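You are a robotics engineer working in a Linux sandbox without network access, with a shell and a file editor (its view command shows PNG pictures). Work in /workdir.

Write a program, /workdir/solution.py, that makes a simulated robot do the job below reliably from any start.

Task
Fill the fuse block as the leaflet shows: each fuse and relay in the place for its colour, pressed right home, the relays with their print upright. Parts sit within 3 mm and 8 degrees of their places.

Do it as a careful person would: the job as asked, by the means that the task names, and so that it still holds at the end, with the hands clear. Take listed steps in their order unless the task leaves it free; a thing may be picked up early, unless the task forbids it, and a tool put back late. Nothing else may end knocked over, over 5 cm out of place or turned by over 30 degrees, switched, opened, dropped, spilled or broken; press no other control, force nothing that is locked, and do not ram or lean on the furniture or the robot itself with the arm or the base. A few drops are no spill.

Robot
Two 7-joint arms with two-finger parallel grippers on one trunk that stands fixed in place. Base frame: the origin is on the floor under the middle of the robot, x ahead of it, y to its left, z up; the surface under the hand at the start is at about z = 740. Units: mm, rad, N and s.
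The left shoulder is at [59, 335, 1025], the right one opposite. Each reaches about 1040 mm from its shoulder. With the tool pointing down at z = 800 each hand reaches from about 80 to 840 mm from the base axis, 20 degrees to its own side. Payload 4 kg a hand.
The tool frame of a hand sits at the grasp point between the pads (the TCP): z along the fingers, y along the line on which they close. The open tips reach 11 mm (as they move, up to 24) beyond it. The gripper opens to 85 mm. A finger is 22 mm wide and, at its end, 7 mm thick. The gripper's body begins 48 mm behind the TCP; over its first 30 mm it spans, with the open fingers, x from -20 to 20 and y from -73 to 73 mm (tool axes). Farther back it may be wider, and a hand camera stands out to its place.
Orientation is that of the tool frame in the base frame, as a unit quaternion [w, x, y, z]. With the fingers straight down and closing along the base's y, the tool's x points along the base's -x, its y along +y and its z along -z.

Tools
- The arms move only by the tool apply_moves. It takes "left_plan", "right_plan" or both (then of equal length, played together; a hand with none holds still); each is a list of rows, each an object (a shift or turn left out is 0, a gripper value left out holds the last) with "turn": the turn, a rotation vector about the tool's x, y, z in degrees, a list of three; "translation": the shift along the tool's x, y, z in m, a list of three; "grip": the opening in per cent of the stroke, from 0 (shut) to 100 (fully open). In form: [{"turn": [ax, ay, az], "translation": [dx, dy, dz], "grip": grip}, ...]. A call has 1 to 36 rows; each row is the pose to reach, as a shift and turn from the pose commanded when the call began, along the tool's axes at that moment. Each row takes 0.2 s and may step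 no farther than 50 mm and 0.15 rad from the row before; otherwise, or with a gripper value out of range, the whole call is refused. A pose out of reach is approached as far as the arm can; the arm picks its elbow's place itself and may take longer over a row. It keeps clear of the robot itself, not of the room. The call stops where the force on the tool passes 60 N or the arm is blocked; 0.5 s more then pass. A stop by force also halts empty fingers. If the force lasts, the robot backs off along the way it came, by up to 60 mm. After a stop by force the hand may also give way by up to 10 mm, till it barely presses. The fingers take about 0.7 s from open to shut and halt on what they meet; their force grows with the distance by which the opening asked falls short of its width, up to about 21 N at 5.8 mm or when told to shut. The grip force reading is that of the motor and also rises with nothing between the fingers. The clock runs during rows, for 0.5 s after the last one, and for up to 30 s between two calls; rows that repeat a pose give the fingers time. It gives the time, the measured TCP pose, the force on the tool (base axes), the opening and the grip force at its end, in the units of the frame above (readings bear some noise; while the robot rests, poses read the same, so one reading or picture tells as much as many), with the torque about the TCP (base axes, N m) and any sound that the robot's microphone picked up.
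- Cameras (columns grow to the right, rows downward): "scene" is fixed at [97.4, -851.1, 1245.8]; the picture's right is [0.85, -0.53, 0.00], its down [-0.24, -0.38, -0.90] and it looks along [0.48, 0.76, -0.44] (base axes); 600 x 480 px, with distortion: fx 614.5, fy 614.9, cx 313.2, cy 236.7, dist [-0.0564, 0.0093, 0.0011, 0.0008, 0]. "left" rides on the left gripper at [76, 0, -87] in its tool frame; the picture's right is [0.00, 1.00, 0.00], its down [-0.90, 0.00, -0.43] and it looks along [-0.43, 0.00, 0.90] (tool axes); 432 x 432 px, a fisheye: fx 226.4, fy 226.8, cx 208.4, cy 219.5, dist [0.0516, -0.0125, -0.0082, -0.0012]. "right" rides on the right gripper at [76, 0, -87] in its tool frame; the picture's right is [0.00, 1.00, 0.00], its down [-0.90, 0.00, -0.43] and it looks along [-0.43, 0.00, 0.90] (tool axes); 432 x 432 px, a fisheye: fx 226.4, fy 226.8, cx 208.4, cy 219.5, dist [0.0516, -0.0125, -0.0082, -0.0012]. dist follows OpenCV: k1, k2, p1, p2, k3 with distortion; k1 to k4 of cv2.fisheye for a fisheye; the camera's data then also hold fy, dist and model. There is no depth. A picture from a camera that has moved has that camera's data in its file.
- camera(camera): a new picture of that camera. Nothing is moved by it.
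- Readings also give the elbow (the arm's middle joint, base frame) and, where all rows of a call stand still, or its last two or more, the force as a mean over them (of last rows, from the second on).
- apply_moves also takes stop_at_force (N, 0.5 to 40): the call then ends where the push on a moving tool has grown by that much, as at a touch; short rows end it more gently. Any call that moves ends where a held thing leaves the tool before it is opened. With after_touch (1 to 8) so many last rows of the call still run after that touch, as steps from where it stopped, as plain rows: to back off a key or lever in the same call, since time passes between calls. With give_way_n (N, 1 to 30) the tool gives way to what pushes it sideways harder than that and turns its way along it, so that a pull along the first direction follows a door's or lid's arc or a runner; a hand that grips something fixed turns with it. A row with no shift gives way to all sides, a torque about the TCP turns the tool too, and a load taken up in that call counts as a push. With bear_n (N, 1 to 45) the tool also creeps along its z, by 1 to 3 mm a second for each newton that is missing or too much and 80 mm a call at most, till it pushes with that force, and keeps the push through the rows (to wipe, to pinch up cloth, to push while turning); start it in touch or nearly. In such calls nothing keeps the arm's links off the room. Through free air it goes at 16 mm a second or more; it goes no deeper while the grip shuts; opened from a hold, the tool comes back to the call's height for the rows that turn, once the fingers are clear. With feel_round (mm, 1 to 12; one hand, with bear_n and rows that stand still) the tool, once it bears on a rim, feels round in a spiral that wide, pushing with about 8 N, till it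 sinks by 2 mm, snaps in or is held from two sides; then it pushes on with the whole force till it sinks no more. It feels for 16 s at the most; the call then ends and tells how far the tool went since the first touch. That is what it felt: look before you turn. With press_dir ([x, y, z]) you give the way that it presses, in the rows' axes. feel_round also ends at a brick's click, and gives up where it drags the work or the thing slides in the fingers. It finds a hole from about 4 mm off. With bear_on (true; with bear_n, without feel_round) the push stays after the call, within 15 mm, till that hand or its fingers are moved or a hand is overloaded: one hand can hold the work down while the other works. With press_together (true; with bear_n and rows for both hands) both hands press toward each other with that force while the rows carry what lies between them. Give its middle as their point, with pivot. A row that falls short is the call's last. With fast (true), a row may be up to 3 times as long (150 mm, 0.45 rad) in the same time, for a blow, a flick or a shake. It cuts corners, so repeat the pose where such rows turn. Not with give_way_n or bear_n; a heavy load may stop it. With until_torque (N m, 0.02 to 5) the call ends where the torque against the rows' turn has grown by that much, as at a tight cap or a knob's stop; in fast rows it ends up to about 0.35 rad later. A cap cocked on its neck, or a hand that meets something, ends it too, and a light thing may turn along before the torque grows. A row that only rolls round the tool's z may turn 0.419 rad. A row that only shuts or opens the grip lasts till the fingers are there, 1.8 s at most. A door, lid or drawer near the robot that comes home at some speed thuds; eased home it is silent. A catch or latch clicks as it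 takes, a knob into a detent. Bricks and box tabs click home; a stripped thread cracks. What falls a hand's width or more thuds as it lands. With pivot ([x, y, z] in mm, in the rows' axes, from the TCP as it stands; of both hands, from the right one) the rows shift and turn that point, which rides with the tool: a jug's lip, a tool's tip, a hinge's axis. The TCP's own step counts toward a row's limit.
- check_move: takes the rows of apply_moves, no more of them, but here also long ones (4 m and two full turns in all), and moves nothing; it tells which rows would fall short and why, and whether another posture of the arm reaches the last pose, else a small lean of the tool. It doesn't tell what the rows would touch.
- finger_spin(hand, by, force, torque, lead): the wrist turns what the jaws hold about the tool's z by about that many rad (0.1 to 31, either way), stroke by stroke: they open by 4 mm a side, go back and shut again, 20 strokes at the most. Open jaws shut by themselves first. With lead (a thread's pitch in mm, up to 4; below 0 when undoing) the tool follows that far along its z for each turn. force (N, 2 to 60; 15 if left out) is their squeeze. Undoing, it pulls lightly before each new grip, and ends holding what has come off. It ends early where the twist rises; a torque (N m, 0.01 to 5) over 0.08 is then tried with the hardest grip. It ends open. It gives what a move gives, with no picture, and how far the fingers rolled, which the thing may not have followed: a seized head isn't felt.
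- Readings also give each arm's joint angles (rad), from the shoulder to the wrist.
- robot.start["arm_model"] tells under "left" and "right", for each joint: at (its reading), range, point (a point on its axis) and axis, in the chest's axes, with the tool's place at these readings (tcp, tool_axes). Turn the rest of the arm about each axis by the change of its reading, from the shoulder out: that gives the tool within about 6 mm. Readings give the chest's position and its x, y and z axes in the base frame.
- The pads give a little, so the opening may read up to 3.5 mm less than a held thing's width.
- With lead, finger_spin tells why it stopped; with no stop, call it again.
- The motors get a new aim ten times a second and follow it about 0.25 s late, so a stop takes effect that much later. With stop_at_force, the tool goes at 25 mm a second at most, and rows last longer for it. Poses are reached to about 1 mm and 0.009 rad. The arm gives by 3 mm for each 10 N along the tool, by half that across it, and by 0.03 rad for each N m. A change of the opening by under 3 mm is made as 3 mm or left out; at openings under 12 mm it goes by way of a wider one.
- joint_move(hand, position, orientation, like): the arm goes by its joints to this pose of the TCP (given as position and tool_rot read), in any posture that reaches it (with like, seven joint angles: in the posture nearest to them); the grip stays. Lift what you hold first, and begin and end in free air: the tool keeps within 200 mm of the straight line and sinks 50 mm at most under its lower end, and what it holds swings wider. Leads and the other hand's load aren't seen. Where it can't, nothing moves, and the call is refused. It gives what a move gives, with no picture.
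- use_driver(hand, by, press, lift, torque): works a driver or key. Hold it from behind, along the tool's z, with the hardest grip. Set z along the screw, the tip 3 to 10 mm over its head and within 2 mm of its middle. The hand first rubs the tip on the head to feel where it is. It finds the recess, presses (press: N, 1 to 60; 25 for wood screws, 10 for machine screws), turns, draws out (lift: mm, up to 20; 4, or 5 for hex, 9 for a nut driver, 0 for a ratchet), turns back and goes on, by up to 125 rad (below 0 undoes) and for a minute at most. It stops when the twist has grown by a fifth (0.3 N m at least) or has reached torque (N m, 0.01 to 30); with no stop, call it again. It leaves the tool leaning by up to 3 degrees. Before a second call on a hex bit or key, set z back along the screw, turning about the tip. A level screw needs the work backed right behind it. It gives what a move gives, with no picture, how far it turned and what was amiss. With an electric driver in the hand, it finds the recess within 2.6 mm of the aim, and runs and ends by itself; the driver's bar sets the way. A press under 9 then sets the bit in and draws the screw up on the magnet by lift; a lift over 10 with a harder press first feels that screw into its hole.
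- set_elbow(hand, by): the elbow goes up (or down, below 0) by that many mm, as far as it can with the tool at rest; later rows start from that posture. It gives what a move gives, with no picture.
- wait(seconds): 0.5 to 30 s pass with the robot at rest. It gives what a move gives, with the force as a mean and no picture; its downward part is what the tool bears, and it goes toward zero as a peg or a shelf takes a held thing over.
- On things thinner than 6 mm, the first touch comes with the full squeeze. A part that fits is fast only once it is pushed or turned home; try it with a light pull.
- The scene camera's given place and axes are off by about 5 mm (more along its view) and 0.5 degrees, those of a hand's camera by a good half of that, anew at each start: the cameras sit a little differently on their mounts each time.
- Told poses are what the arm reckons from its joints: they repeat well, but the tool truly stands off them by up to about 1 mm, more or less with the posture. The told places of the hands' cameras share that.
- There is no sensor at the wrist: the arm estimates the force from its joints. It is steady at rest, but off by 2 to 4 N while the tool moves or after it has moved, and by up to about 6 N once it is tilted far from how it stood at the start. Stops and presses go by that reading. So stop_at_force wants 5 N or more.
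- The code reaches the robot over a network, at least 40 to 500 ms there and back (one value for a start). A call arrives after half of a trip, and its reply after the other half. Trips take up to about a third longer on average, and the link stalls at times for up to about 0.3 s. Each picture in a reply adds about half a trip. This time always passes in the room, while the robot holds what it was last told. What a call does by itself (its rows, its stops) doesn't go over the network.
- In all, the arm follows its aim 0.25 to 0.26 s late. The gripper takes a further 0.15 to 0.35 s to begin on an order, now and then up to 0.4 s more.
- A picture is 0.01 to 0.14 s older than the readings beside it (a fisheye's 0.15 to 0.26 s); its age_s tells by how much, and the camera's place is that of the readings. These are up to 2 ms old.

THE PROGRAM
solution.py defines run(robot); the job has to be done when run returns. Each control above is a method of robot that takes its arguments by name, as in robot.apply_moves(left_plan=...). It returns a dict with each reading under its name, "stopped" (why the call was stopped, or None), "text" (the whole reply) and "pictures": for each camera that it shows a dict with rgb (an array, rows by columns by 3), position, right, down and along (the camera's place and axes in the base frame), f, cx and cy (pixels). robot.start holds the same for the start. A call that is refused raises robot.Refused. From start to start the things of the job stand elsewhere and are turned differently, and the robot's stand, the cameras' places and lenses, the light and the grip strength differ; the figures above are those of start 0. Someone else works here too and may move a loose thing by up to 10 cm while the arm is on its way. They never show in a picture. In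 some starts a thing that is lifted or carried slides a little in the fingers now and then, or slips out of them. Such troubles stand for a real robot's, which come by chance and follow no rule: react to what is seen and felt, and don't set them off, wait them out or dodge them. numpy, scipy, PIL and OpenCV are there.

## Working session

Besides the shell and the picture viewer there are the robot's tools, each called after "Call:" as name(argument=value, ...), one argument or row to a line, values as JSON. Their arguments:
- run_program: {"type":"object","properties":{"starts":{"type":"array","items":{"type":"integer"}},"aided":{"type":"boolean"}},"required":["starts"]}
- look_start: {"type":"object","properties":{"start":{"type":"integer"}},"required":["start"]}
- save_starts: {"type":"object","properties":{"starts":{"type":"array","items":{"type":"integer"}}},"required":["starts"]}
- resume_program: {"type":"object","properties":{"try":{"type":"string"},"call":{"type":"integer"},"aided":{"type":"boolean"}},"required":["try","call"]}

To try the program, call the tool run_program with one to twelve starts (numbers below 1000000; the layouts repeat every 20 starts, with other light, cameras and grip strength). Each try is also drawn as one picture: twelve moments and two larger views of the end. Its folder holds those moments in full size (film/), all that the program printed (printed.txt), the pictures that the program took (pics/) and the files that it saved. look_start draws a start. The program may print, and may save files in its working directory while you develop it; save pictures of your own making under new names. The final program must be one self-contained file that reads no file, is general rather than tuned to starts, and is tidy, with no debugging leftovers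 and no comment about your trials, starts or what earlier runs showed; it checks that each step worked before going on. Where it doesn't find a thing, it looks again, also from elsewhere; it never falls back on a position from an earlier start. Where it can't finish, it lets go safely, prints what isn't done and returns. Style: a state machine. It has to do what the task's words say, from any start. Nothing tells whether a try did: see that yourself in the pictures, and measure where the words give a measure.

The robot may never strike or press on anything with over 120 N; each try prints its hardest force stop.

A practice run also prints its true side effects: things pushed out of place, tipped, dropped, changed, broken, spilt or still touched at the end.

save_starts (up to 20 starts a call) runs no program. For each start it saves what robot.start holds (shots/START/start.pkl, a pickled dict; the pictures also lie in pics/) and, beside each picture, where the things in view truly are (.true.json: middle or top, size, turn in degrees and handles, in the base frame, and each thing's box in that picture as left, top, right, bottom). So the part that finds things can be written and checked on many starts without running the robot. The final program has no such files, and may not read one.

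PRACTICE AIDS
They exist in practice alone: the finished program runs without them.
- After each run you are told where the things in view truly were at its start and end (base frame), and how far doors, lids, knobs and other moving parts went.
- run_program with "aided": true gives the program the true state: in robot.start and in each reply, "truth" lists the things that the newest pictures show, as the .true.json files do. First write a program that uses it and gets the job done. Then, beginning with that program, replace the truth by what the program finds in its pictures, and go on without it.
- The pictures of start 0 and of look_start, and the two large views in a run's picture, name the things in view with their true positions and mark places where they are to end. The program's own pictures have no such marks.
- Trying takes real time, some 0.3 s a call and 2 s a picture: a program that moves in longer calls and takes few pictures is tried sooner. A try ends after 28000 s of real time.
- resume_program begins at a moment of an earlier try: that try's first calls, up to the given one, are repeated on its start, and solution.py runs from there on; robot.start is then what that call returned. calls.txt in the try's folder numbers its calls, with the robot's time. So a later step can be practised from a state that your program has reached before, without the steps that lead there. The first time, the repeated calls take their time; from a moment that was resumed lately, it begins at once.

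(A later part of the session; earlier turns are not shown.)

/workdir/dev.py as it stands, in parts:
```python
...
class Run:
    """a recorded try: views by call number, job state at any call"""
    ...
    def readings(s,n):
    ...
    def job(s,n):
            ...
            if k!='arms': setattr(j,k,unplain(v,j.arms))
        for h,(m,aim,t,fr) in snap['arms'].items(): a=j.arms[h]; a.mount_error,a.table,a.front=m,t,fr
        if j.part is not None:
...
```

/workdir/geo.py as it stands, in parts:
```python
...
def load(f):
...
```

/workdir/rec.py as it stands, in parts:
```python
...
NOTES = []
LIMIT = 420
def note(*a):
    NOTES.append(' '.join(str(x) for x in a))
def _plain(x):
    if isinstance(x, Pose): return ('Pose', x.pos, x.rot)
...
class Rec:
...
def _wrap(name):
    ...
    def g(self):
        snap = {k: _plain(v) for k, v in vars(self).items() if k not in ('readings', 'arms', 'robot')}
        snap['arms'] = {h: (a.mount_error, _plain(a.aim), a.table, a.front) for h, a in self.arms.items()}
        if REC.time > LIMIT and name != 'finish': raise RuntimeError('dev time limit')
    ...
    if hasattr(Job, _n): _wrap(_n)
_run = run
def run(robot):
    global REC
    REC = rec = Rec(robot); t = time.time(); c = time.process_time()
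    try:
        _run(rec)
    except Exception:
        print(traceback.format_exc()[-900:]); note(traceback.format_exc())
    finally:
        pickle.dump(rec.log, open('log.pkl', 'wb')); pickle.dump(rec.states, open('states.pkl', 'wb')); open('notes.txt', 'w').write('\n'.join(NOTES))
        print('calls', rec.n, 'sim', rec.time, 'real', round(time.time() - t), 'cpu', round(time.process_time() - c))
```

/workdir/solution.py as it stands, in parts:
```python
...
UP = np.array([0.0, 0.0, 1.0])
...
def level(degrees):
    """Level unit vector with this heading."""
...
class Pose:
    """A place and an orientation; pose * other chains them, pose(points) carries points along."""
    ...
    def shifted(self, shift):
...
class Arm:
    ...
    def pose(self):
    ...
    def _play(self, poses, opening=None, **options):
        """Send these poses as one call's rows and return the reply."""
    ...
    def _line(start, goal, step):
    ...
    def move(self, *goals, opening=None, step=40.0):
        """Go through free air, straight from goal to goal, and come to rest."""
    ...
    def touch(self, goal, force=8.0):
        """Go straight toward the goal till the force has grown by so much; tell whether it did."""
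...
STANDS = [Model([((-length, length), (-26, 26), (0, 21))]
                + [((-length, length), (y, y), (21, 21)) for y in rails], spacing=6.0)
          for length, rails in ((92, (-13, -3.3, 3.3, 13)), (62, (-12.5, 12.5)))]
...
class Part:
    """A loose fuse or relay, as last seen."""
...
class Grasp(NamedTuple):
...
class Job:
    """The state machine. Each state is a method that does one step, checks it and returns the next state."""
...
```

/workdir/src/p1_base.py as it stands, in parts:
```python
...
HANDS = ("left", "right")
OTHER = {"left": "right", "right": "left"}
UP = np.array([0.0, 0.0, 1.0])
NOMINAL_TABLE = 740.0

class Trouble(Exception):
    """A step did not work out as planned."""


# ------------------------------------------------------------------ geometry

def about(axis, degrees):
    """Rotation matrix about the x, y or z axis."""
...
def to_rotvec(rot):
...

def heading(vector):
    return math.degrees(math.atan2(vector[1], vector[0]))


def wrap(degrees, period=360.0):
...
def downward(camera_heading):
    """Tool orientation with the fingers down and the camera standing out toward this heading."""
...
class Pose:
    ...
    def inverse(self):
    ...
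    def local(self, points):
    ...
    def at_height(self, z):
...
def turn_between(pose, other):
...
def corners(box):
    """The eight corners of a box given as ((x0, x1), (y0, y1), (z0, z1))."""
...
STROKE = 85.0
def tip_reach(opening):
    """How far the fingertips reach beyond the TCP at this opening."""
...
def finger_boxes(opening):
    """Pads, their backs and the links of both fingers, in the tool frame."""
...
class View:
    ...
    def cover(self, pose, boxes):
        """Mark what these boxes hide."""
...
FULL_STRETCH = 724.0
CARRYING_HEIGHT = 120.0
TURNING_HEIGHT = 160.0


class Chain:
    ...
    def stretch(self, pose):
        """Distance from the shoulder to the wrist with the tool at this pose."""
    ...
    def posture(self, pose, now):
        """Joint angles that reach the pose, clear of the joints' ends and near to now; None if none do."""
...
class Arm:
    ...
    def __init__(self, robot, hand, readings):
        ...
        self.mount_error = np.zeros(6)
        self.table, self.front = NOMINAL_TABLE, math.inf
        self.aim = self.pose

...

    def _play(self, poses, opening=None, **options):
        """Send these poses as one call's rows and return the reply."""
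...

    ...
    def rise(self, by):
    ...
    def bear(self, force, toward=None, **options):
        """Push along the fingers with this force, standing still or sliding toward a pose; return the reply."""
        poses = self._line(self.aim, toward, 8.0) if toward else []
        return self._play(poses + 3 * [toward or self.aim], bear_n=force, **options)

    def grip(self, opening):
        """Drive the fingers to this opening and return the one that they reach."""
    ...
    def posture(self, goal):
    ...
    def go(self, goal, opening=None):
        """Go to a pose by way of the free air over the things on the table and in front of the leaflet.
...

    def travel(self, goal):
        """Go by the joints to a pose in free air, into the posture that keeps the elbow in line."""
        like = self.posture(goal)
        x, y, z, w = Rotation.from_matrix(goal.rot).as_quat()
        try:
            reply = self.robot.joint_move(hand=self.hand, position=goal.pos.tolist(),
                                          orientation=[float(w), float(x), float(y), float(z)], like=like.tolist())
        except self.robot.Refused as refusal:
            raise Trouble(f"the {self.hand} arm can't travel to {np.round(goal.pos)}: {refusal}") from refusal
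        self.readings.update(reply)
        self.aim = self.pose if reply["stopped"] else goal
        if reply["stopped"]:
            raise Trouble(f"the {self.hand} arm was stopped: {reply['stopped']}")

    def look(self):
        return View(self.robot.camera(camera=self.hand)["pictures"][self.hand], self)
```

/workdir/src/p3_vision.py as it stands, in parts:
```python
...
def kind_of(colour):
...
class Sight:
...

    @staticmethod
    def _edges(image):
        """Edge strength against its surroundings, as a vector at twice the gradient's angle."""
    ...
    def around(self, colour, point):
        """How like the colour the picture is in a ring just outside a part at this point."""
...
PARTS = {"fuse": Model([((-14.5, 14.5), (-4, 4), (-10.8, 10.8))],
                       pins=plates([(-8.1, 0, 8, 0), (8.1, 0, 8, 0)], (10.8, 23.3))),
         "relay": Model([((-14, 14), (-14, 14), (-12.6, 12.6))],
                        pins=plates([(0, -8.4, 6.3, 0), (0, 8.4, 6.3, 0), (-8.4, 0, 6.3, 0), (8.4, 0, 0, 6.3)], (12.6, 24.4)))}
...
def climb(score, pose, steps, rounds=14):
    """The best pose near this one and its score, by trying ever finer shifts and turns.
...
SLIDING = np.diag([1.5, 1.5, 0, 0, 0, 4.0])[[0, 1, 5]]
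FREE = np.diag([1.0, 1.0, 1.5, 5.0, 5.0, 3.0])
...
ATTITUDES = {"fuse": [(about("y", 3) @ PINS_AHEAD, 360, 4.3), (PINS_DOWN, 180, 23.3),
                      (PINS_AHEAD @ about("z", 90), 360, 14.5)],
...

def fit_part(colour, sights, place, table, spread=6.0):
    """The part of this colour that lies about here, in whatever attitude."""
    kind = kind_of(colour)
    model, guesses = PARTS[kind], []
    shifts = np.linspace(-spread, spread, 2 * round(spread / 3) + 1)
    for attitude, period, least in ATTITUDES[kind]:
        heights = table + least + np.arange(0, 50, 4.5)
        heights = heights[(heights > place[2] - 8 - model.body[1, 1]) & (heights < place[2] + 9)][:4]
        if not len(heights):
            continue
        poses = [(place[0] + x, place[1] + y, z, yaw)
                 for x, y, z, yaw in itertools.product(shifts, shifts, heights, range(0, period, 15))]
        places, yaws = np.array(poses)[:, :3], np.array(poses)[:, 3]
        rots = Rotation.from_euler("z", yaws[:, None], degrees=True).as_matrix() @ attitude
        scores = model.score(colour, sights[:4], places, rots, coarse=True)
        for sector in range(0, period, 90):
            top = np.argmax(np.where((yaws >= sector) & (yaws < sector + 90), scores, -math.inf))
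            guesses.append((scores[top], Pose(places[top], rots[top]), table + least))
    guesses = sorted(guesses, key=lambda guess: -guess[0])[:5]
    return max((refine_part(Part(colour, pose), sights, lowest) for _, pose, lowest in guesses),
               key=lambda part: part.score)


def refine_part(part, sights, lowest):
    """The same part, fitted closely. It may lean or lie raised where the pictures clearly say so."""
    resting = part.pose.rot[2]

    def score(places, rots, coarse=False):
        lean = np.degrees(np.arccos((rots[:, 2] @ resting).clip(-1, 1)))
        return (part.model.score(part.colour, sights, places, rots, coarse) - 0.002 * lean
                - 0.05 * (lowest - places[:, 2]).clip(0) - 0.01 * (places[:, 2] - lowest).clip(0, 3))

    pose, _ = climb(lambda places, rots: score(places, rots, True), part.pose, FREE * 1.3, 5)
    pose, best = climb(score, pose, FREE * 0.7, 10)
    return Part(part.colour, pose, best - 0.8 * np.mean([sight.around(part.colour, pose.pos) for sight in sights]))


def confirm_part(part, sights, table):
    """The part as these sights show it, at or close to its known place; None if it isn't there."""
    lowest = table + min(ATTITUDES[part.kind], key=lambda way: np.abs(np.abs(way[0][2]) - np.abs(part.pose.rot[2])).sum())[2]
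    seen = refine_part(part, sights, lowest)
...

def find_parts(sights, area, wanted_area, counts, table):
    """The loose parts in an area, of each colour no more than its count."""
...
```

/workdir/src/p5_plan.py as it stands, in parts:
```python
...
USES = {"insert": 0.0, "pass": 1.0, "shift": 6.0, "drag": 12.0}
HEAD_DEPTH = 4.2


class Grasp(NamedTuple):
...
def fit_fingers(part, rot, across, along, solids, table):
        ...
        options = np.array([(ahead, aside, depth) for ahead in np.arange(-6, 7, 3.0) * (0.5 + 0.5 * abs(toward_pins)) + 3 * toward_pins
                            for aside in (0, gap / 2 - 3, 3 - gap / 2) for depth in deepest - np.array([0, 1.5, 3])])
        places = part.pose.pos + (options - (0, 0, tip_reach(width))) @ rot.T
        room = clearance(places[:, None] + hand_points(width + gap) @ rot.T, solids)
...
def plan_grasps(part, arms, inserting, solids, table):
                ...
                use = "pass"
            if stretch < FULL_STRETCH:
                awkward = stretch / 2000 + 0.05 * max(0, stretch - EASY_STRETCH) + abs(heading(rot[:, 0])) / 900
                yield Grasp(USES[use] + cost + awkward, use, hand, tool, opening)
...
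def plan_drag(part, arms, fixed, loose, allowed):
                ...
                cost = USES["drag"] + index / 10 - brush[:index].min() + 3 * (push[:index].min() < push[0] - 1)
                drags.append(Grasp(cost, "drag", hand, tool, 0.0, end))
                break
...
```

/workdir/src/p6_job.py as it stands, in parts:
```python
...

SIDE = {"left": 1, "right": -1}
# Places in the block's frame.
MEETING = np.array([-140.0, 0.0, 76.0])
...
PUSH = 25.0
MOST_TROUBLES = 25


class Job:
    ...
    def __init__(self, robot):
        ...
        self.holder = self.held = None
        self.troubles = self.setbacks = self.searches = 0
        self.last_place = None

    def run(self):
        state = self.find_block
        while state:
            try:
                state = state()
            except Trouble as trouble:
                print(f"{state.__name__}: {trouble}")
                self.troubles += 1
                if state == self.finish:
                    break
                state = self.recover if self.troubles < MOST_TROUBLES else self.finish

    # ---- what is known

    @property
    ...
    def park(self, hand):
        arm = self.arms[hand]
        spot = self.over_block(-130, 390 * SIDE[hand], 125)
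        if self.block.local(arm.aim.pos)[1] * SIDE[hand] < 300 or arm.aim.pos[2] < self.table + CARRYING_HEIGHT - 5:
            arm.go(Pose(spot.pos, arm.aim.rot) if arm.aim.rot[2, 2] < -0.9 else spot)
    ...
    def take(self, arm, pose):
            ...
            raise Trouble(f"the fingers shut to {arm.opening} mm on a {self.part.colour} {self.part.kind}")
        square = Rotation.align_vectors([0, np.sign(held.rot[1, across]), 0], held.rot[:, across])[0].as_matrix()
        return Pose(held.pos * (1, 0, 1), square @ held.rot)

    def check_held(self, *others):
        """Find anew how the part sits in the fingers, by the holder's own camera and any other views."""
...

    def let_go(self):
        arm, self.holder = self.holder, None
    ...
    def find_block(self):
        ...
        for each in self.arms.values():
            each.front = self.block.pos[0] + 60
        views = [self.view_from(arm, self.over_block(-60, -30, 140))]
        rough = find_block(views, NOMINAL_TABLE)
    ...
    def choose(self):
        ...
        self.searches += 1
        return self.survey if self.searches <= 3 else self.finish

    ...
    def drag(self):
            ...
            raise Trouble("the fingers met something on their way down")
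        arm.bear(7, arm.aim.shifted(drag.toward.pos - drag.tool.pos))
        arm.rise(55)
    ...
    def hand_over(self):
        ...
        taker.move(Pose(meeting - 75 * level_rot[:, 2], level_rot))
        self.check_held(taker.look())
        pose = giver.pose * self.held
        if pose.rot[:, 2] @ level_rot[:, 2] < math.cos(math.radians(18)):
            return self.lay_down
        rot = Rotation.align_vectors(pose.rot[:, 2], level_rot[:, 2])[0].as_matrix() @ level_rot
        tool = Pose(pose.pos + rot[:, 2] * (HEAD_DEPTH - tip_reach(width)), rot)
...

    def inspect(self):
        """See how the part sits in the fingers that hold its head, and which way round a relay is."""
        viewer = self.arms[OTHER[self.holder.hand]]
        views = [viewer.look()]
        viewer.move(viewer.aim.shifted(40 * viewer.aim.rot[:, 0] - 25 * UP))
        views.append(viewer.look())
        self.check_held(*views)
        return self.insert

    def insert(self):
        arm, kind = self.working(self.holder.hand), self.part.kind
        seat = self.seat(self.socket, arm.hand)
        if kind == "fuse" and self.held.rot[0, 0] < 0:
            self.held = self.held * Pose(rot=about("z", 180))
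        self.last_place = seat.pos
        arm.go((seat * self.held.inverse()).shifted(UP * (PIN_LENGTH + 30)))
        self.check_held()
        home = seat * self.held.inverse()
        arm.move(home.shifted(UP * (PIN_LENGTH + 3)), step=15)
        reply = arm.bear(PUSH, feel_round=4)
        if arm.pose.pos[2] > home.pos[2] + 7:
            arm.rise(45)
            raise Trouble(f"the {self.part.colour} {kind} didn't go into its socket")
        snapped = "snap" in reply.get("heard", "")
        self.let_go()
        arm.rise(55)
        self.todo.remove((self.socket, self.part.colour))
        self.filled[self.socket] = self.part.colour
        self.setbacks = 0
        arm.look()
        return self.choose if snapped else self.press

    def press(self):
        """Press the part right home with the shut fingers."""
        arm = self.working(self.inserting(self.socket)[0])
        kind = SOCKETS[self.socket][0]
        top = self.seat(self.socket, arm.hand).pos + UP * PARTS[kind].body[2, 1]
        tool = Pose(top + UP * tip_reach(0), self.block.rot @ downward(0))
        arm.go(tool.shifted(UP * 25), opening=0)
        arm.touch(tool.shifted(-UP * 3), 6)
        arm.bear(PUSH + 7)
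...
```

View /workdir/v/t.png

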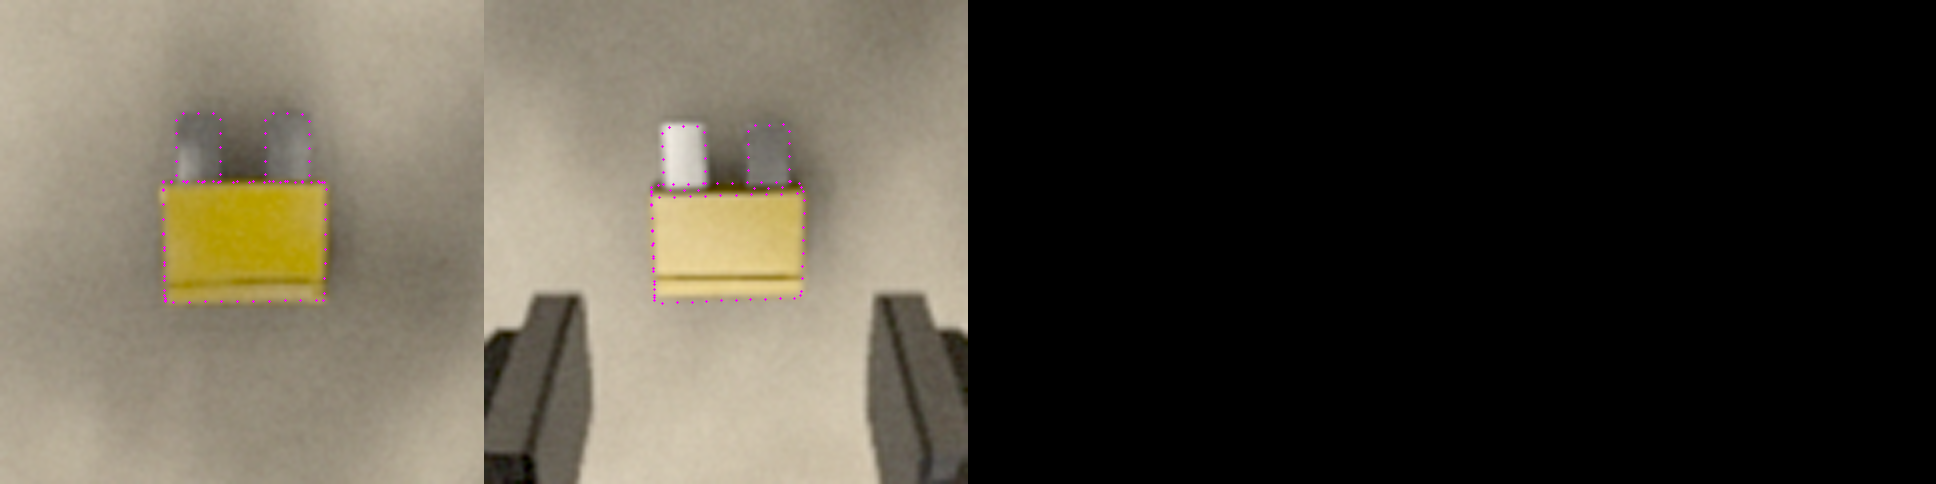

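```bash
cd /workdir && sed -n '125,136p' runs/012_start9/calls.txt | cut -c1-200; grep -c . runs/012_start9/calls.txt; grep -n REFUSED runs/012_start9/notes.txt | cut -c1-200; tail -3 runs/012_start9/calls.txt | cut -c1-200; tail -12 runs/012_start9/notes.txt | cut -c1-160; sed -n '/^drag t236/,/^choose/p' runs/012_start19/notes.txt | cut -c1-250; grep -B3 -A4 'left the tool' runs/012_start1/notes.txt | cut -c1-260 | head -20
```

```text
125 234.5 s camera
126 236.5 s apply_moves
127 238.2 s apply_moves
128 239.4 s apply_moves
129 240.8 s apply_moves
130 241.8 s apply_moves
131 242.8 s apply_moves
132 247.6 s joint_move
133 248.7 s apply_moves
134 248.8 s camera
135 250.2 s apply_moves
136 250.3 s camera
230
176:   [158] REFUSED joint_move it found no way there; nothing moved
228 424.4 s apply_moves
229 425.8 s apply_moves
230 425.9 s camera
  File "solution.py", line 1641, in run
    _run(rec)
    ~~~~^^^^^
  File "solution.py", line 1568, in run
    Job(robot).run()
    ~~~~~~~~~~~~~~^^
  File "solution.py", line 1163, in run
    state = state()
  File "solution.py", line 1622, in g
    if REC.time > LIMIT and name != 'finish': raise RuntimeError('dev time limit')
                                              ^^^^^^^^^^^^^^^^^^^^^^^^^^^^^^^^^^^^
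RuntimeError: dev time limit
drag t236.2 n129 yellow s2 at [487.3 335.9 744.5] pins [4. 9. 0.] sc 2.61 drag left cost 14.1 op 0.0 h -21
   [130] apply l 2 t 238.6 p [487.1, 336.1, 807.6] F [1.7, 0.4, -0.2] op 0.0 q [-0.03, 0.61, -0.02, 1.9, 0.02, 0.64, 0.38] 
   [131] apply l 11 stop_at_force t 241.6 p [487.5, 335.8, 771.5] F [0.5, 1.8, 1.6] op 0.0 q [-0.03, 0.69, -0.02, 1.92, 0.02, 0.54, 0.37] stopped in row 11 (left hand): the force on the tool changed by as much as was asked; the commanded pose now lie
   [132] apply l 24 bear_n t 247.1 p [487.9, 502.6, 763.8] F [-0.1, -2.6, 7.7] op 0.0 q [-0.43, 0.75, -0.06, 1.8, 0.07, 0.59, 0.7] 
   [133] apply l 4 t 248.6 p [487.1, 504.3, 816.4] F [-0.1, 2.0, -0.5] op 0.0 q [-0.44, 0.65, -0.07, 1.77, 0.07, 0.72, 0.7] 
   [134] apply l 2 t 249.6 p [488.0, 503.0, 826.3] F [0.1, 2.7, -0.3] op 0.0 q [-0.44, 0.63, -0.07, 1.76, 0.06, 0.75, 0.7] 
choose t249.6 n134 
   [160] joint r 0 t 293.8 p [389.7, -210.0, 900.0] F [-0.6, 1.7, 1.8] op 17.6 q [-0.55, 1.1, -0.03, 2.03, -1.04, 1.55, 1.54] 
   [161] apply r 3 t 295.0 p [389.7, -210.2, 850.4] F [0.0, 1.7, 2.9] op 22.3 q [-0.55, 1.23, -0.03, 1.97, -1.03, 1.51, 1.6] 
   [162] apply l 4 t 296.3 p [455.1, 483.7, 901.1] F [1.6, 1.8, -0.2] op 29.2 q [-0.34, 0.44, 0.04, 1.8, -0.02, 0.9, -2.23] 
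   [163] joint l 0 t 298.2 p [495.8, 360.8, 900.6] F [1.1, 0.4, 2.0] op 0.0 q [-0.05, 0.47, 0.03, 1.76, -0.02, 0.93, -2.27] stopped (left hand): the held thing left the tool; the commanded pose is now the measured one heard=thud
TROUBLE the left arm was stopped: stopped (left hand): the held thing left the tool; the commanded pose is now the measured one
recover t298.2 n163 yellow s8 at [460.2 480.8 745.3] pins [-9.  5. -1.] sc 2.67 held [-6.5  0.  19.4] [57. -0.  4.]
   [164] apply r 4 t 299.6 p [389.2, -265.7, 850.7] F [0.4, 1.7, 2.8] op 22.3 q [-0.63, 1.23, 0.01, 1.87, -0.94, 1.6, 1.54] 
search t299.6 n164 yellow s8 at [460.2 480.8 745.3] pins [-9.  5. -1.] sc 2.67
   [165] apply r 3 t 300.7 p [389.4, -265.3, 900.8] F [-0.8, 0.6, 1.7] op 22.3 q [-0.63, 1.1, 0.02, 1.93, -0.94, 1.65, 1.49] 
```

```bash
cd /workdir && grep -o '^   \[[0-9]*\]' runs/012_start9/notes.txt | tail -1; sed -n '156,160p' runs/012_start9/calls.txt
python3 - <<'E'
import re
s=open('/workdir/rec.py').read()
s=s.replace("LIMIT = 420\n","LIMIT = 420\nRESUME = None\nRELAYS_FIRST = 0\n")
s=s[:s.index('_run = run')]+'''_run = run
def _unplain(x, arms):
    if isinstance(x, tuple) and x and isinstance(x[0], str):
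        if x[0] == 'Pose': return Pose(x[1], x[2])
        if x[0] == 'Part': return Part(x[1], _unplain(x[2], arms), x[3])
        if x[0] == 'Stand': return STANDS[x[1]]
        if x[0] == 'Arm': return arms[x[1]]
        if x[0] == 'Grasp': return Grasp(*[_unplain(v, arms) for v in x[1:]])
    if isinstance(x, list) and x and isinstance(x[0], str) and x[0] in 'LT':
        y = [_unplain(v, arms) for v in x[1:]]; return y if x[0] == 'L' else tuple(y)
    if isinstance(x, dict): return {k: _unplain(v, arms) for k, v in x.items()}
    return x
def resumed(rec):
    folder, n = RESUME
    log = pickle.load(open(f'/workdir/runs/{folder}/log.pkl', 'rb')); states = pickle.load(open(f'/workdir/runs/{folder}/states.pkl', 'rb'))
    R = dict(log[0][2])
    for name, kw, r in log[1:n + 1]:
        if name != 'camera': R.update(r)
    rec.start = R; rec.log = log[:n + 1]; rec.n = n; rec.time = R['time']; rec.states = [x for x in states if x[1] < n]
    name, _, snap = [x for x in states if x[1] == n][0]
    j = Job(rec)
    for k, v in snap.items():
        if k != 'arms' and hasattr(j, k): setattr(j, k, _unplain(v, j.arms))
    for h, (m, aim, t, fr) in snap['arms'].items():
        a = j.arms[h]; a.mount_error, a.aim, a.table, a.front = m, _unplain(aim, None), t, fr
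    for p in j.parts:
        if j.part and p.colour == j.part.colour and np.allclose(p.pose.pos, j.part.pose.pos): j.part = p
    return j, name
if RELAYS_FIRST:
    _read = read_leaflet
    def read_leaflet(*a):
        todo = _read(*a)
        return todo and todo[-4:] + todo[:-4]
def run(robot):
    global REC
    REC = rec = Rec(robot); t = time.time(); c = time.process_time()
    try:
        if RESUME:
            job, name = resumed(rec)
            if 'experiment' in globals(): experiment(job)
            else:
                job.find_block = getattr(job, name); job.run()
        else:
            _run(rec)
    except Exception as e:
        if 'dev time' not in str(e): print(traceback.format_exc()[-900:]); note(traceback.format_exc())
    finally:
        pickle.dump(rec.log, open('log.pkl', 'wb')); pickle.dump(rec.states, open('states.pkl', 'wb')); open('notes.txt', 'w').write('\\n'.join(NOTES))
        pickle.dump(RESUME, open('resume.pkl', 'wb'))
        print('calls', rec.n, 'sim', rec.time, 'real', round(time.time() - t), 'cpu', round(time.process_time() - c))
'''
open('/workdir/rec.py','w').write(s)
E
cat > build.sh <<'E'
#!/bin/bash
# usage: [RF=1] [RESUME="'012_start9',129"] [EXP=x2.py] build.sh [sim time limit]   (dev build with recorder);  build.sh final
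cd /workdir
if [ "$1" = final ]; then cat src/p*.py > solution.py; else cat src/p*.py rec.py $EXP | sed "s/^LIMIT = .*/LIMIT = ${1:-4000}/; s/^RESUME = .*/RESUME = ${RESUME:-None}/; s/^RELAYS_FIRST = .*/RELAYS_FIRST = ${RF:-0}/" > solution.py; fi
python3 -m py_compile solution.py && wc -l solution.py; python3 -m pyflakes solution.py 2>/dev/null | head
E
cat > x2.py <<'E'

def experiment(job):
    drag, arm = job.grasp, job.arms[job.grasp.hand]
    def truth():
        r = REC.camera(camera=arm.hand)
        t = min((t for t in r['truth'] if 'yellow' in t['name']), key=lambda t: np.linalg.norm(np.array(t['centre']) - arm.pose.pos))
        return t
    way = (drag.toward.pos - drag.tool.pos); way /= np.linalg.norm(way)
    tool = drag.tool
    for force, step, sign in ((7, 8, 1), (15, 8, -1), (15, 3, 1), (3, 8, -1), (7, 16, 1), (25, 8, -1)):
        arm.move(tool.shifted(UP * 35), opening=0)
        t = truth(); c = np.array(t['centre']) - 6.2 * level(t['yaw'])
        tool = Pose([c[0], c[1], drag.tool.pos[2]], drag.tool.rot)
        arm.move(tool.shifted(UP * 10))
        arm.touch(tool.shifted(-UP * 6), 6); z0 = arm.pose.pos[2]
        goal = arm.aim.shifted(way * 40 * sign)
        arm._play(arm._line(arm.aim, goal, step) + 3 * [goal], bear_n=force); z1 = arm.pose.pos[2]; F = arm.readings[arm.hand + '_contact_force']
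        tool = tool.shifted(way * 40 * sign)
        arm.move(tool.shifted(UP * 35))
        u = truth()
        print(force, step, sign, z0, z1, F, np.array(u['centre']) - t['centre'], u['yaw'] - t['yaw'])
E
RESUME="'012_start19',129" EXP=x2.py ./build.sh
```

```text
   [231]
156 283.1 s apply_moves
157 284.2 s apply_moves
158 289.2 s joint_move
159 290.5 s apply_moves
160 292.5 s apply_moves
1708 solution.py
```

Call:
resume_program(
  try="runs/012_start19",
  call=129,
  aided=true,
)

```text
start 19: the program ran to its end; ended at 285 s after 44 calls; force stops 1, the hardest at 60 N; side effects: none; picture: runs/013_start19/film.png
truly, at the start (base frame, mm): orange fuse middle [691.0, 346.0, 744.0], turned 127.0 degrees; yellow fuse middle [490.0, 342.0, 744.0], turned 69.0 degrees; red fuse middle [522.0, 267.0, 744.0], turned -22.0 degrees; green fuse middle [421.0, 498.0, 744.0], turned 66.0 degrees; blue fuse middle [540.0, 452.0, 765.0], turned 90.0 degrees; green fuse middle [619.0, 250.0, 744.0], turned -105.0 degrees; blue fuse middle [374.0, 370.0, 744.0], turned 58.0 degrees; yellow fuse middle [328.0, 179.0, 744.0], turned 11.0 degrees; orange fuse middle [423.0, 232.0, 744.0], turned 154.0 degrees; red fuse middle [540.0, 416.0, 765.0], turned 90.0 degrees; grey relay middle [356.0, -196.0, 754.0], turned -99.0 degrees; white relay middle [366.0, -96.0, 754.0], turned 91.0 degrees; white relay middle [523.0, -211.0, 768.0], turned 55.0 degrees; grey relay middle [559.0, -158.0, 768.0], turned 55.0 degrees; fuse stand middle [440.0, 380.0, 750.0], turned -90.0 degrees; fuse stand middle [540.0, 380.0, 750.0], turned -90.0 degrees
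truly, at the end (base frame, mm): orange fuse middle [691.0, 346.0, 744.0], turned 127.0 degrees; yellow fuse middle [494.0, 361.0, 744.0], turned 69.0 degrees; red fuse middle [522.0, 267.0, 744.0], turned -22.0 degrees; green fuse middle [421.0, 498.0, 744.0], turned 66.0 degrees; blue fuse middle [540.0, 452.0, 765.0], turned 90.0 degrees; green fuse middle [619.0, 250.0, 744.0], turned -105.0 degrees; blue fuse middle [374.0, 370.0, 744.0], turned 58.0 degrees; yellow fuse middle [558.0, 167.0, 779.0], turned -90.0 degrees; orange fuse middle [423.0, 232.0, 744.0], turned 154.0 degrees; red fuse middle [540.0, 416.0, 765.0], turned 90.0 degrees; grey relay middle [356.0, -196.0, 754.0], turned -99.0 degrees; white relay middle [366.0, -96.0, 754.0], turned 91.0 degrees; white relay middle [523.0, -211.0, 768.0], turned 55.0 degrees; grey relay middle [559.0, -158.0, 768.0], turned 55.0 degrees; fuse stand middle [440.0, 380.0, 750.0], turned -90.0 degrees; fuse stand middle [540.0, 380.0, 750.0], turned -90.0 degrees
7 8 1 771.5 771.4 [0.9, 1.0, 6.1] [ 0. 35.  0.] 0.0
15 8 -1 771.4 771.9 [0.8, 4.3, 14.6] [  0. -36.   0.] 0.0
15 3 1 771.6 771.2 [1.3, -3.5, 16.1] [ 0. 40.  0.] 0.0
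3 8 -1 771.6 772.9 [0.8, 2.6, 3.2] [  0. -33.   0.] -1.0
7 16 1 771.7 771.0 [1.4, -0.4, 7.2] [ 1. 28.  0.] 0.0
25 8 -1 771.5 772.2 [1.0, 1.4, 1.1] [  3. -15.   0.] 1.0
calls 173 sim 284.8 real 74 cpu 0
```

```bash
cd /workdir
python3 - <<'E'
import pickle,numpy as np
np.set_printoptions(precision=2,suppress=True)
l=pickle.load(open('/workdir/runs/012_start9/log.pkl','rb'))
print(l[157][2]['right_joint angles'],l[157][2]['right_position'],l[157][2]['left_position']); print(l[158][1])
E
python3 - <<'E'
def sub(f,a,b):
    s=open(f).read(); assert s.count(a)==1,(f,a,s.count(a)); open(f,'w').write(s.replace(a,b))
p='/workdir/src/p1_base.py'
sub(p,'''OTHER = {"left": "right", "right": "left"}
''','''OTHER = {"left": "right", "right": "left"}
SIDE = {"left": 1, "right": -1}
''')
sub(p,'''    """A step did not work out as planned."""
''','''    """A step did not work out as planned."""


class Refusal(Trouble):
    """The robot refused a call, and nothing moved."""
''')
sub(p,'''TURNING_HEIGHT = 160.0
''','''TURNING_HEIGHT = 160.0
FARTHEST_ACROSS = 190.0
''')
sub(p,'''        self.table, self.front = NOMINAL_TABLE, math.inf
''','''        self.table, self.front, self.middle = NOMINAL_TABLE, math.inf, 0.0
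''')
s=open(p).read()
a=s.index('    def _play('); b=s.index('    @staticmethod\n    def _line')
s=s[:a]+'''    def reaches(self, pose):
        """Whether the pose is in reach, and not so far across that the other arm would be in the way."""
        return self.chain.stretch(pose) < FULL_STRETCH and (self.middle - pose.pos[1]) * SIDE[self.hand] < FARTHEST_ACROSS

    def _call(self, control, goal, **arguments):
        """Use a control of the robot that is to bring the tool to the goal, and return its reply."""
        try:
            reply = control(**arguments)
        except self.robot.Refused as refusal:
            raise Refusal(f"a move of the {self.hand} arm was refused: {refusal}") from refusal
        self.readings.update(reply)
        stopped = reply["stopped"] or ""
        if not stopped:
            self.aim = goal
        elif "measured" in stopped or turn_between(self.pose, goal) > 2:
            self.aim = self.pose
        else:
            self.aim = Pose(self.pose.pos, goal.rot)
        if "left the tool" in stopped:
            raise Trouble("the part has slipped out of the fingers")
        return reply

    def _play(self, poses, opening=None, **options):
        """Send these poses as one call's rows and return the reply."""
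        rows = []
        for pose in poses:
            step = self.aim.inverse() * pose
            rows.append({"translation": (step.pos / 1000).tolist(), "turn": np.degrees(to_rotvec(step.rot)).tolist()})
            if opening is not None:
                rows[-1]["grip"] = float(np.clip(100 * opening / STROKE, 0, 100))
        return self._call(self.robot.apply_moves, poses[-1], **{self.hand + "_plan": rows}, **options)

'''+s[b:]
a=s.index('    def travel('); b=s.index('    def look(')
s=s[:a]+'''    def travel(self, goal):
        """Go by the joints to a pose in free air, into the posture that keeps the elbow in line; failing that, straight."""
        x, y, z, w = Rotation.from_matrix(goal.rot).as_quat().tolist()
        try:
            reply = self._call(self.robot.joint_move, goal, hand=self.hand, position=goal.pos.tolist(),
                               orientation=[w, x, y, z], like=self.posture(goal).tolist())
        except Refusal:
            self.move(goal)
            return
        if reply["stopped"]:
            raise Trouble(f"the {self.hand} arm was stopped: {reply['stopped']}")

'''+s[b:]
open(p,'w').write(s)
sub(p,'''        """Push along the fingers with this force, standing still or sliding toward a pose; return the reply."""
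        poses = self._line(self.aim, toward, 8.0) if toward else []''','''        """Push along the fingers with this force, standing still or sliding slowly toward a pose; return the reply."""
        poses = self._line(self.aim, toward, 3.0) if toward else []''')

p='/workdir/src/p3_vision.py'
s=open(p).read()
a=s.index('def fit_part('); b=s.index('def find_parts(')
s=s[:a]+'''def fit_part(colour, sights, place, table, spread=6.0):
    """The part of this colour that lies about here, in whatever attitude."""
    kind = kind_of(colour)
    model, guesses = PARTS[kind], []
    shifts = np.linspace(-spread, spread, 2 * round(spread / 3) + 1)
    for attitude, period, least in ATTITUDES[kind]:
        heights = table + least + np.arange(0, 50, 4.5)
        heights = heights[(heights > place[2] - 8 - model.body[1, 1]) & (heights < place[2] + 9)][:4]
        if not len(heights):
            continue
        poses = [(place[0] + x, place[1] + y, z, yaw)
                 for x, y, z, yaw in itertools.product(shifts, shifts, heights, range(0, period, 15))]
        places, yaws = np.array(poses)[:, :3], np.array(poses)[:, 3]
        rots = Rotation.from_euler("z", yaws[:, None], degrees=True).as_matrix() @ attitude
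        scores = model.score(colour, sights[:4], places, rots, coarse=True)
        for sector in range(0, period, 90):
            top = np.argmax(np.where((yaws >= sector) & (yaws < sector + 90), scores, -math.inf))
            guesses.append((scores[top], Pose(places[top], rots[top])))
    guesses = sorted(guesses, key=lambda guess: -guess[0])[:5]
    return max((refine_part(Part(colour, pose), sights, table) for _, pose in guesses), key=lambda part: part.score)


def at_rest(part):
    """The orientation nearest to a part's own in which it can rest, and its middle's height over what it rests on."""
    attitude, _, least = max(ATTITUDES[part.kind], key=lambda way: np.abs(way[0][2]) @ np.abs(part.pose.rot[2]))
    up = np.abs(attitude[2]) * np.sign(part.pose.rot[2] + 1e-9)
    if part.kind == "fuse" and abs(up[1]) > 0.9:
        up[2] = attitude[2, 2]
    least = part.model.pin_box[2, 1] if up[2] < -0.9 else part.model.body[2, 1] if up[2] > 0.9 else least
    return turned_onto(part.pose.rot @ up, UP) @ part.pose.rot, least


def refine_part(part, sights, table):
    """The same part, fitted closely. It may lean or lie raised only where the pictures clearly say so."""
    resting, least = at_rest(part)
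    outline = np.vstack([corners(part.model.body), corners(part.model.pin_box)])

    def score(places, rots, coarse=False):
        lean = np.degrees(np.arccos((rots[:, 2] @ resting[2]).clip(-1, 1)))
        sunk = table - places[:, 2] - (rots[:, 2] @ outline.T).min(1)
        return (part.model.score(part.colour, sights, places, rots, coarse) - 0.002 * lean
                - 0.05 * sunk.clip(0) - 0.01 * (places[:, 2] - table - least).clip(0, 3))

    pose, _ = climb(lambda places, rots: score(places, rots, True), part.pose, FREE * 1.3, 5)
    pose, best = climb(score, pose, FREE * 0.7, 10)
    resting, least = at_rest(Part(part.colour, pose))
    if pose.pos[2] < table + least + 1.6:
        pose, _ = climb(score, Pose(pose.at_height(table + least).pos, resting), SLIDING * 0.4, 4)
    return Part(part.colour, pose, best - 0.8 * np.mean([sight.around(part.colour, pose.pos) for sight in sights]))


def confirm_part(part, sights, table):
    """The part as these sights show it, at or close to its known place; None if it isn't there."""
    seen = refine_part(part, sights, table)
    if seen.score < max(0.8 * part.score, SURE_SCORE) or np.linalg.norm(seen.pose.pos - part.pose.pos) > 3:
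        seen = max(seen, fit_part(part.colour, sights, part.pose.pos, table, 9), key=lambda option: option.score)
    return seen if seen.score > LEAST_SCORE[part.kind] else None


def fit_held(part, tool, held, sights):
    """A held part's pose in the tool's frame. It stays as reckoned unless it has clearly slid or turned between the pads."""
    reckoned = tool * held

    def score(places, rots, coarse=False):
        slid = np.linalg.norm(places - reckoned.pos, axis=1)
        return part.model.score(part.colour, sights, places, rots, coarse) - 0.01 * slid

    x, y, z = tool.rot.T
    steps = np.array([[*x, 0, 0, 0], [*z, 0, 0, 0], [0, 0, 0, *3 * y], [*0.3 * y, 0, 0, 0]])
    _, unmoved = climb(score, reckoned, 0.4 * steps, 4)
    pose, _ = climb(lambda places, rots: score(places, rots, True), reckoned, 2.5 * steps, 8)
    pose, best = climb(score, pose, 0.7 * steps, 10)
    if best < unmoved + 0.15:
        return held
    moved = tool.inverse() * pose
    return Pose(moved.pos * (1, 0, 1), moved.rot)


def find_roll(part, pose, sights):
    """By how much a relay's pose must be turned about its pins for them to match the sights, and how clear that is."""
    scores = [climb(lambda places, rots: part.model.score(part.colour, sights, places, rots),
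                    pose * Pose(rot=about("z", roll)), np.eye(6)[:3], 6)[1] for roll in range(0, 360, 90)]
    return 90 * int(np.argmax(scores)), float(np.diff(sorted(scores))[-1])


'''+s[b:]
open(p,'w').write(s)
p='/workdir/src/p1_base.py'
sub(p,'''def heading(vector):''','''def turned_onto(vector, goal):
    """The least rotation that turns a vector into the goal's direction."""
    return Rotation.align_vectors(goal, vector)[0].as_matrix()


def heading(vector):''')

p='/workdir/src/p5_plan.py'
sub(p,'''                            for aside in (0, gap / 2 - 3, 3 - gap / 2) for depth in deepest - np.array([0, 1.5, 3])])''',
'''                            for aside in (0, gap / 2 - 3, 3 - gap / 2) for depth in deepest - np.array([0, 1.5, 3])
                            if depth + half_height > 5])''')
sub(p,'''            if stretch < FULL_STRETCH:
''','''            if arm.reaches(tool.shifted(UP * 45)):
''')
sub(p,'''HEAD_DEPTH = 4.2
''','''HEAD_DEPTH = 4.2
LONGEST_DRAG = 96.0
''')
sub(p,'''                drags.append(Grasp(cost, "drag", hand, tool, 0.0, end))''','''                drags.append(Grasp(cost, "drag", hand, tool, 0.0, tool.shifted(way * min(8 * index, LONGEST_DRAG))))''')

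p='/workdir/src/p6_job.py'
s=open(p).read()
s=s.replace('SIDE = {"left": 1, "right": -1}\n','')
s=s.replace('MOST_TROUBLES = 25\n','MOST_SETBACKS = 12\nMOST_STEPS = 700\n')
s=s.replace('''        self.troubles = self.setbacks = self.searches = 0
''','''        self.setbacks = self.misses = self.searches = 0
''')
a=s.index('    def run(self):'); b=s.index('    # ---- what is known')
s=s[:a]+'''    def run(self):
        state = self.find_block
        for _ in range(MOST_STEPS):
            try:
                state = state()
            except Trouble as trouble:
                print(f"{state.__name__}: {trouble}")
                self.setbacks += 1
                state = self.recover if self.setbacks <= MOST_SETBACKS else None
            if not state:
                break
        self.finish()

'''+s[b:]
s=s.replace("spot = self.over_block(-130, 390 * SIDE[hand], 125)","spot = self.over_block(-130, 410 * SIDE[hand], 125)")
s=s.replace("SIDE[hand] < 300 or arm.aim","SIDE[hand] < 380 or arm.aim")
s=s.replace("square = Rotation.align_vectors([0, np.sign(held.rot[1, across]), 0], held.rot[:, across])[0].as_matrix()","square = turned_onto(held.rot[:, across], [0, np.sign(held.rot[1, across]), 0])")
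s=s.replace("rot = Rotation.align_vectors(pose.rot[:, 2], level_rot[:, 2])[0].as_matrix() @ level_rot","rot = turned_onto(level_rot[:, 2], pose.rot[:, 2]) @ level_rot")
a=s.index('    def check_held('); b=s.index('    def let_go(')
s=s[:a]+'''    def sights_of_held(self, *views):
        """Sights of the held part, leaving out what the holder's nearer finger hides from the other camera."""
        arm = self.holder
        for view in views:
            if view.hand != arm.hand:
                nearer = np.sign(arm.pose.local(view.camera.pos)[1])
                view.cover(arm.pose, [box for box in finger_boxes(arm.opening) if nearer * sum(box[1]) > 0])
        return [self.sight(view) for view in views]

'''+s[b:]
s=s.replace("            each.front = self.block.pos[0] + 60\n","            each.front, each.middle = self.block.pos[0] + 60, self.block.pos[1]\n")
s=s.replace("return self.survey if self.searches <= 3 else self.finish","return self.survey if self.searches <= 3 else None")
s=s.replace("arm.bear(7, arm.aim","arm.bear(10, arm.aim")
s=s.replace("        self.check_held(taker.look())\n","        self.held = fit_held(self.part, giver.pose, self.held, self.sights_of_held(taker.look(), giver.look()))\n")
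a=s.index('    def inspect('); b=s.index('def run(robot)')
s=s[:a]+'''    def inspect(self):
        """See how the part sits in the fingers that hold its head, and which way round a relay is."""
        holder, viewer = self.holder, self.arms[OTHER[self.holder.hand]]
        views = [viewer.look()]
        viewer.move(viewer.aim.shifted(40 * viewer.aim.rot[:, 0] - 25 * UP))
        sights = self.sights_of_held(*views, viewer.look())
        self.held = fit_held(self.part, holder.pose, self.held, sights)
        if self.held.rot[2, 2] < math.cos(math.radians(20)):
            return self.lay_down
        if self.part.kind == "relay":
            roll, margin = find_roll(self.part, holder.pose * self.held, sights)
            note("roll", roll, margin)
            self.held = self.held * Pose(rot=about("z", roll))
        elif self.held.rot[0, 0] < 0:
            self.held = self.held * Pose(rot=about("z", 180))
        return self.insert

    def insert(self):
        """Feel the pins into their slots and push. The part is let go only once it has gone in."""
        arm = self.working(self.holder.hand)
        seat = self.seat(self.socket, arm.hand)
        if self.part.kind == "fuse" and self.held.rot[0, 0] < 0:
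            self.held = self.held * Pose(rot=about("z", 180))
        home = seat * self.held.inverse()
        self.last_place = seat.pos
        arm.go(home.shifted(UP * (PIN_LENGTH + 30)))
        arm.look()
        arm.move(home.shifted(UP * (PIN_LENGTH + 4)), step=15)
        snapped = "snap" in arm.bear(PUSH, feel_round=4).get("heard", "")
        if not snapped and arm.pose.pos[2] > home.pos[2] + 6.5:
            print(f"the {self.part.colour} {self.part.kind} didn't go into its socket")
            arm.rise(45)
            self.misses += 1
            return self.show if self.misses % 3 else self.lay_down
        self.let_go()
        arm.rise(55)
        return self.verify if snapped else self.press

    def press(self):
        """Press the part right home with the shut fingers."""
        arm = self.working(self.inserting(self.socket)[0])
        top = self.seat(self.socket, arm.hand).pos + UP * self.part.size[2] / 2
        tool = Pose(top + UP * tip_reach(0), self.block.rot @ downward(0))
        arm.go(tool.shifted(UP * 25), opening=0)
        arm.touch(tool.shifted(-UP * 3), 6)
        arm.bear(PUSH + 7)
        proud = arm.pose.pos[2] - tool.pos[2]
        arm.rise(60)
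        note("pressed", proud)
        if abs(proud) > 2.4:
            raise Trouble(f"the {self.part.colour} {self.part.kind} isn't home")
        return self.verify

    def verify(self):
        """See that the part stands in its socket."""
        arm = min(self.arms.values(), key=lambda arm: np.linalg.norm(arm.pose.pos - self.last_place))
        arm.look()
        self.todo.remove((self.socket, self.part.colour))
        self.filled[self.socket] = self.part.colour
        self.setbacks = self.misses = self.searches = 0
        return self.choose

    def check_all(self):
        for hand, ys in (("left", (100, 30)), ("right", (-40, -110))):
            arm = self.working(hand)
            for x, y in zip((-110, -40), ys):
                self.view_from(arm, self.over_block(x, y, 75))

    def recover(self):
        """Free the hands, then look again."""
        if not self.sheet or len(self.blocks) < 2:
            return None
        if self.holder and self.holder.grip(0) < 4:
            self.last_place, self.holder = self.holder.pose.pos * (1, 1, 0) + UP * self.table, None
        for arm in sorted(self.arms.values(), key=lambda arm: arm is self.holder):
            if arm.pose.pos[2] < self.table + CARRYING_HEIGHT - 5:
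                arm.aim = arm.pose
                if arm is not self.holder and arm.opening > 4 and arm.readings[arm.hand + "_finger_force"] > 10:
                    arm.grip(arm.opening + 9)
                arm.move(arm.aim.shifted(-55 * arm.aim.rot[:, 2]), step=20)
        if self.holder:
            return self.lay_down
        return self.survey if self.setbacks % 4 == 0 or self.last_place is None else self.search

    def finish(self):
        for hand in HANDS:
            self.park(hand)
        print("not done:", self.todo)


'''+s[b:]
open(p,'w').write(s)
E
sed -i "s/a.table, a.front) for h, a/a.table, a.front, a.middle) for h, a/; s/for h, (m, aim, t, fr) in snap/for h, (m, aim, t, fr, mid) in snap/; s/a.table, a.front = m, _unplain(aim, None), t, fr/a.table, a.front, a.middle = m, _unplain(aim, None), t, fr, mid/" rec.py
sed -i "s/for h,(m,aim,t,fr) in snap\['arms'\].items(): a=j.arms\[h\]; a.mount_error,a.table,a.front=m,t,fr/for h,(m,aim,t,fr,*mid) in snap['arms'].items(): a=j.arms[h]; a.mount_error,a.table,a.front,a.middle=m,t,fr,(mid or [0])[0]/" dev.py
cat > t18.py <<'E'
from dev import *
# approach refits on run 012 with the new refine_part
for f in ('012_start5','012_start1','012_start9','012_start19'):
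    R=Run(f)
    for k,(name,n,snap) in enumerate(R.states[:-1]):
        if name!='approach': continue
        cams=[m for m in range(n+1,R.states[k+1][1]+1) if R.log[m][0]=='camera']
        if len(cams)<2: continue
        j=R.job(n+1); S=[j.sight(R.view(m,j)) for m in cams]
        t=time.time(); p=confirm_part(j.part,S,j.table); t=time.time()-t
        if not p: print(f,n,'none'); continue
        c=p.pose.pos+6.2*p.pins; tr=min((t for t in S[-1].view.truth if p.colour in t['name']),key=lambda t:np.linalg.norm(c-t['centre']))
        print(f,n,p.colour,c-tr['centre'],round(wrap(heading(p.pins)-tr['yaw']),1),p.pose.rot[2],tr['tilt'],round(p.score,2),round(t,1))
E
export OMP_NUM_THREADS=1 OPENBLAS_NUM_THREADS=1; python3 t18.py
```

```text
[-0.033, 1.07, -0.152, 1.876, -1.564, 1.363, 1.372] [487.8, 10.1, 901.0] [497.0, 419.9, 899.4]
{'hand': 'right', 'position': [601.1783624455318, 86.7508639598611, 900.6460712505274], 'orientation': [3.4854405668173556e-06, 0.9999946797581991, -0.0011404803236715652, 0.0030561000932078012], 'like': [0.6554875935891598, 1.0631316774466881, -0.0009007231969926431, 0.5683566561686093, 0.004632336915600123, 1.5052219862704614, -0.6588205934732888]}
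012_start5 87 yellow [0.6  0.52 0.32] -0.2 [ 0.    1.   -0.05] 87 2.4 0.3
012_start5 112 yellow [ 1.   -0.01  0.32] -0.7 [ 0.    1.   -0.05] 87 2.52 0.2
012_start5 148 yellow [0.37 0.24 0.32] -179.5 [ 0.    1.   -0.05] 87 2.61 0.2
012_start5 157 yellow [0.82 0.32 0.32] -179.9 [-0.    1.   -0.05] 87 2.58 1.2
012_start5 194 green [0.45 0.63 0.32] 0.5 [-0.    1.   -0.05] 87 2.39 2.6
012_start1 87 yellow [ 0.18 -0.31  1.61] -0.3 [ 0.05  0.99 -0.16] 87 2.52 0.1
012_start1 125 yellow [-0.25 -0.56  0.32] 1.7 [ 0.    1.   -0.05] 87 2.43 0.2
012_start1 149 yellow [-0.12 -0.25  0.32] 0.6 [-0.    1.   -0.05] 87 2.67 0.2
012_start1 180 yellow [0.6  0.11 0.32] -0.0 [-0.    1.   -0.05] 87 2.12 0.2
012_start1 189 none
012_start9 87 yellow [0.25 0.18 0.62] 0.1 [-0.    1.   -0.05] 87 2.6 0.2
012_start9 130 yellow [-0.99 -0.65  0.62] -0.0 [ 0.    1.   -0.05] 87 2.55 0.2
012_start9 179 yellow [-0.24 -0.42  0.62] -0.1 [ 0.    1.   -0.05] 87 2.64 0.2
012_start9 214 green [-1.16  0.48 -0.48] -13.2 [ 0.   -0.01 -1.  ] 0 1.12 2.7
012_start19 87 yellow [1.65 0.36 0.22] -0.1 [-0.    1.   -0.05] 87 2.66 0.2
012_start19 123 yellow [-0.49 -0.59  0.22] -0.0 [ 0.    1.   -0.05] 87 2.6 0.2
012_start19 134 none
012_start19 155 yellow [-0.1  -1.06  0.22] 0.1 [ 0.    1.   -0.05] 87 2.57 0.2
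012_start19 166 none
012_start19 187 yellow [-0.33 -0.95  0.22] -0.2 [-0.    1.   -0.05] 87 2.56 0.2
012_start19 197 yellow [-0.54 -0.66  0.22] -0.7 [ 0.    1.   -0.05] 87 2.24 1.3
```

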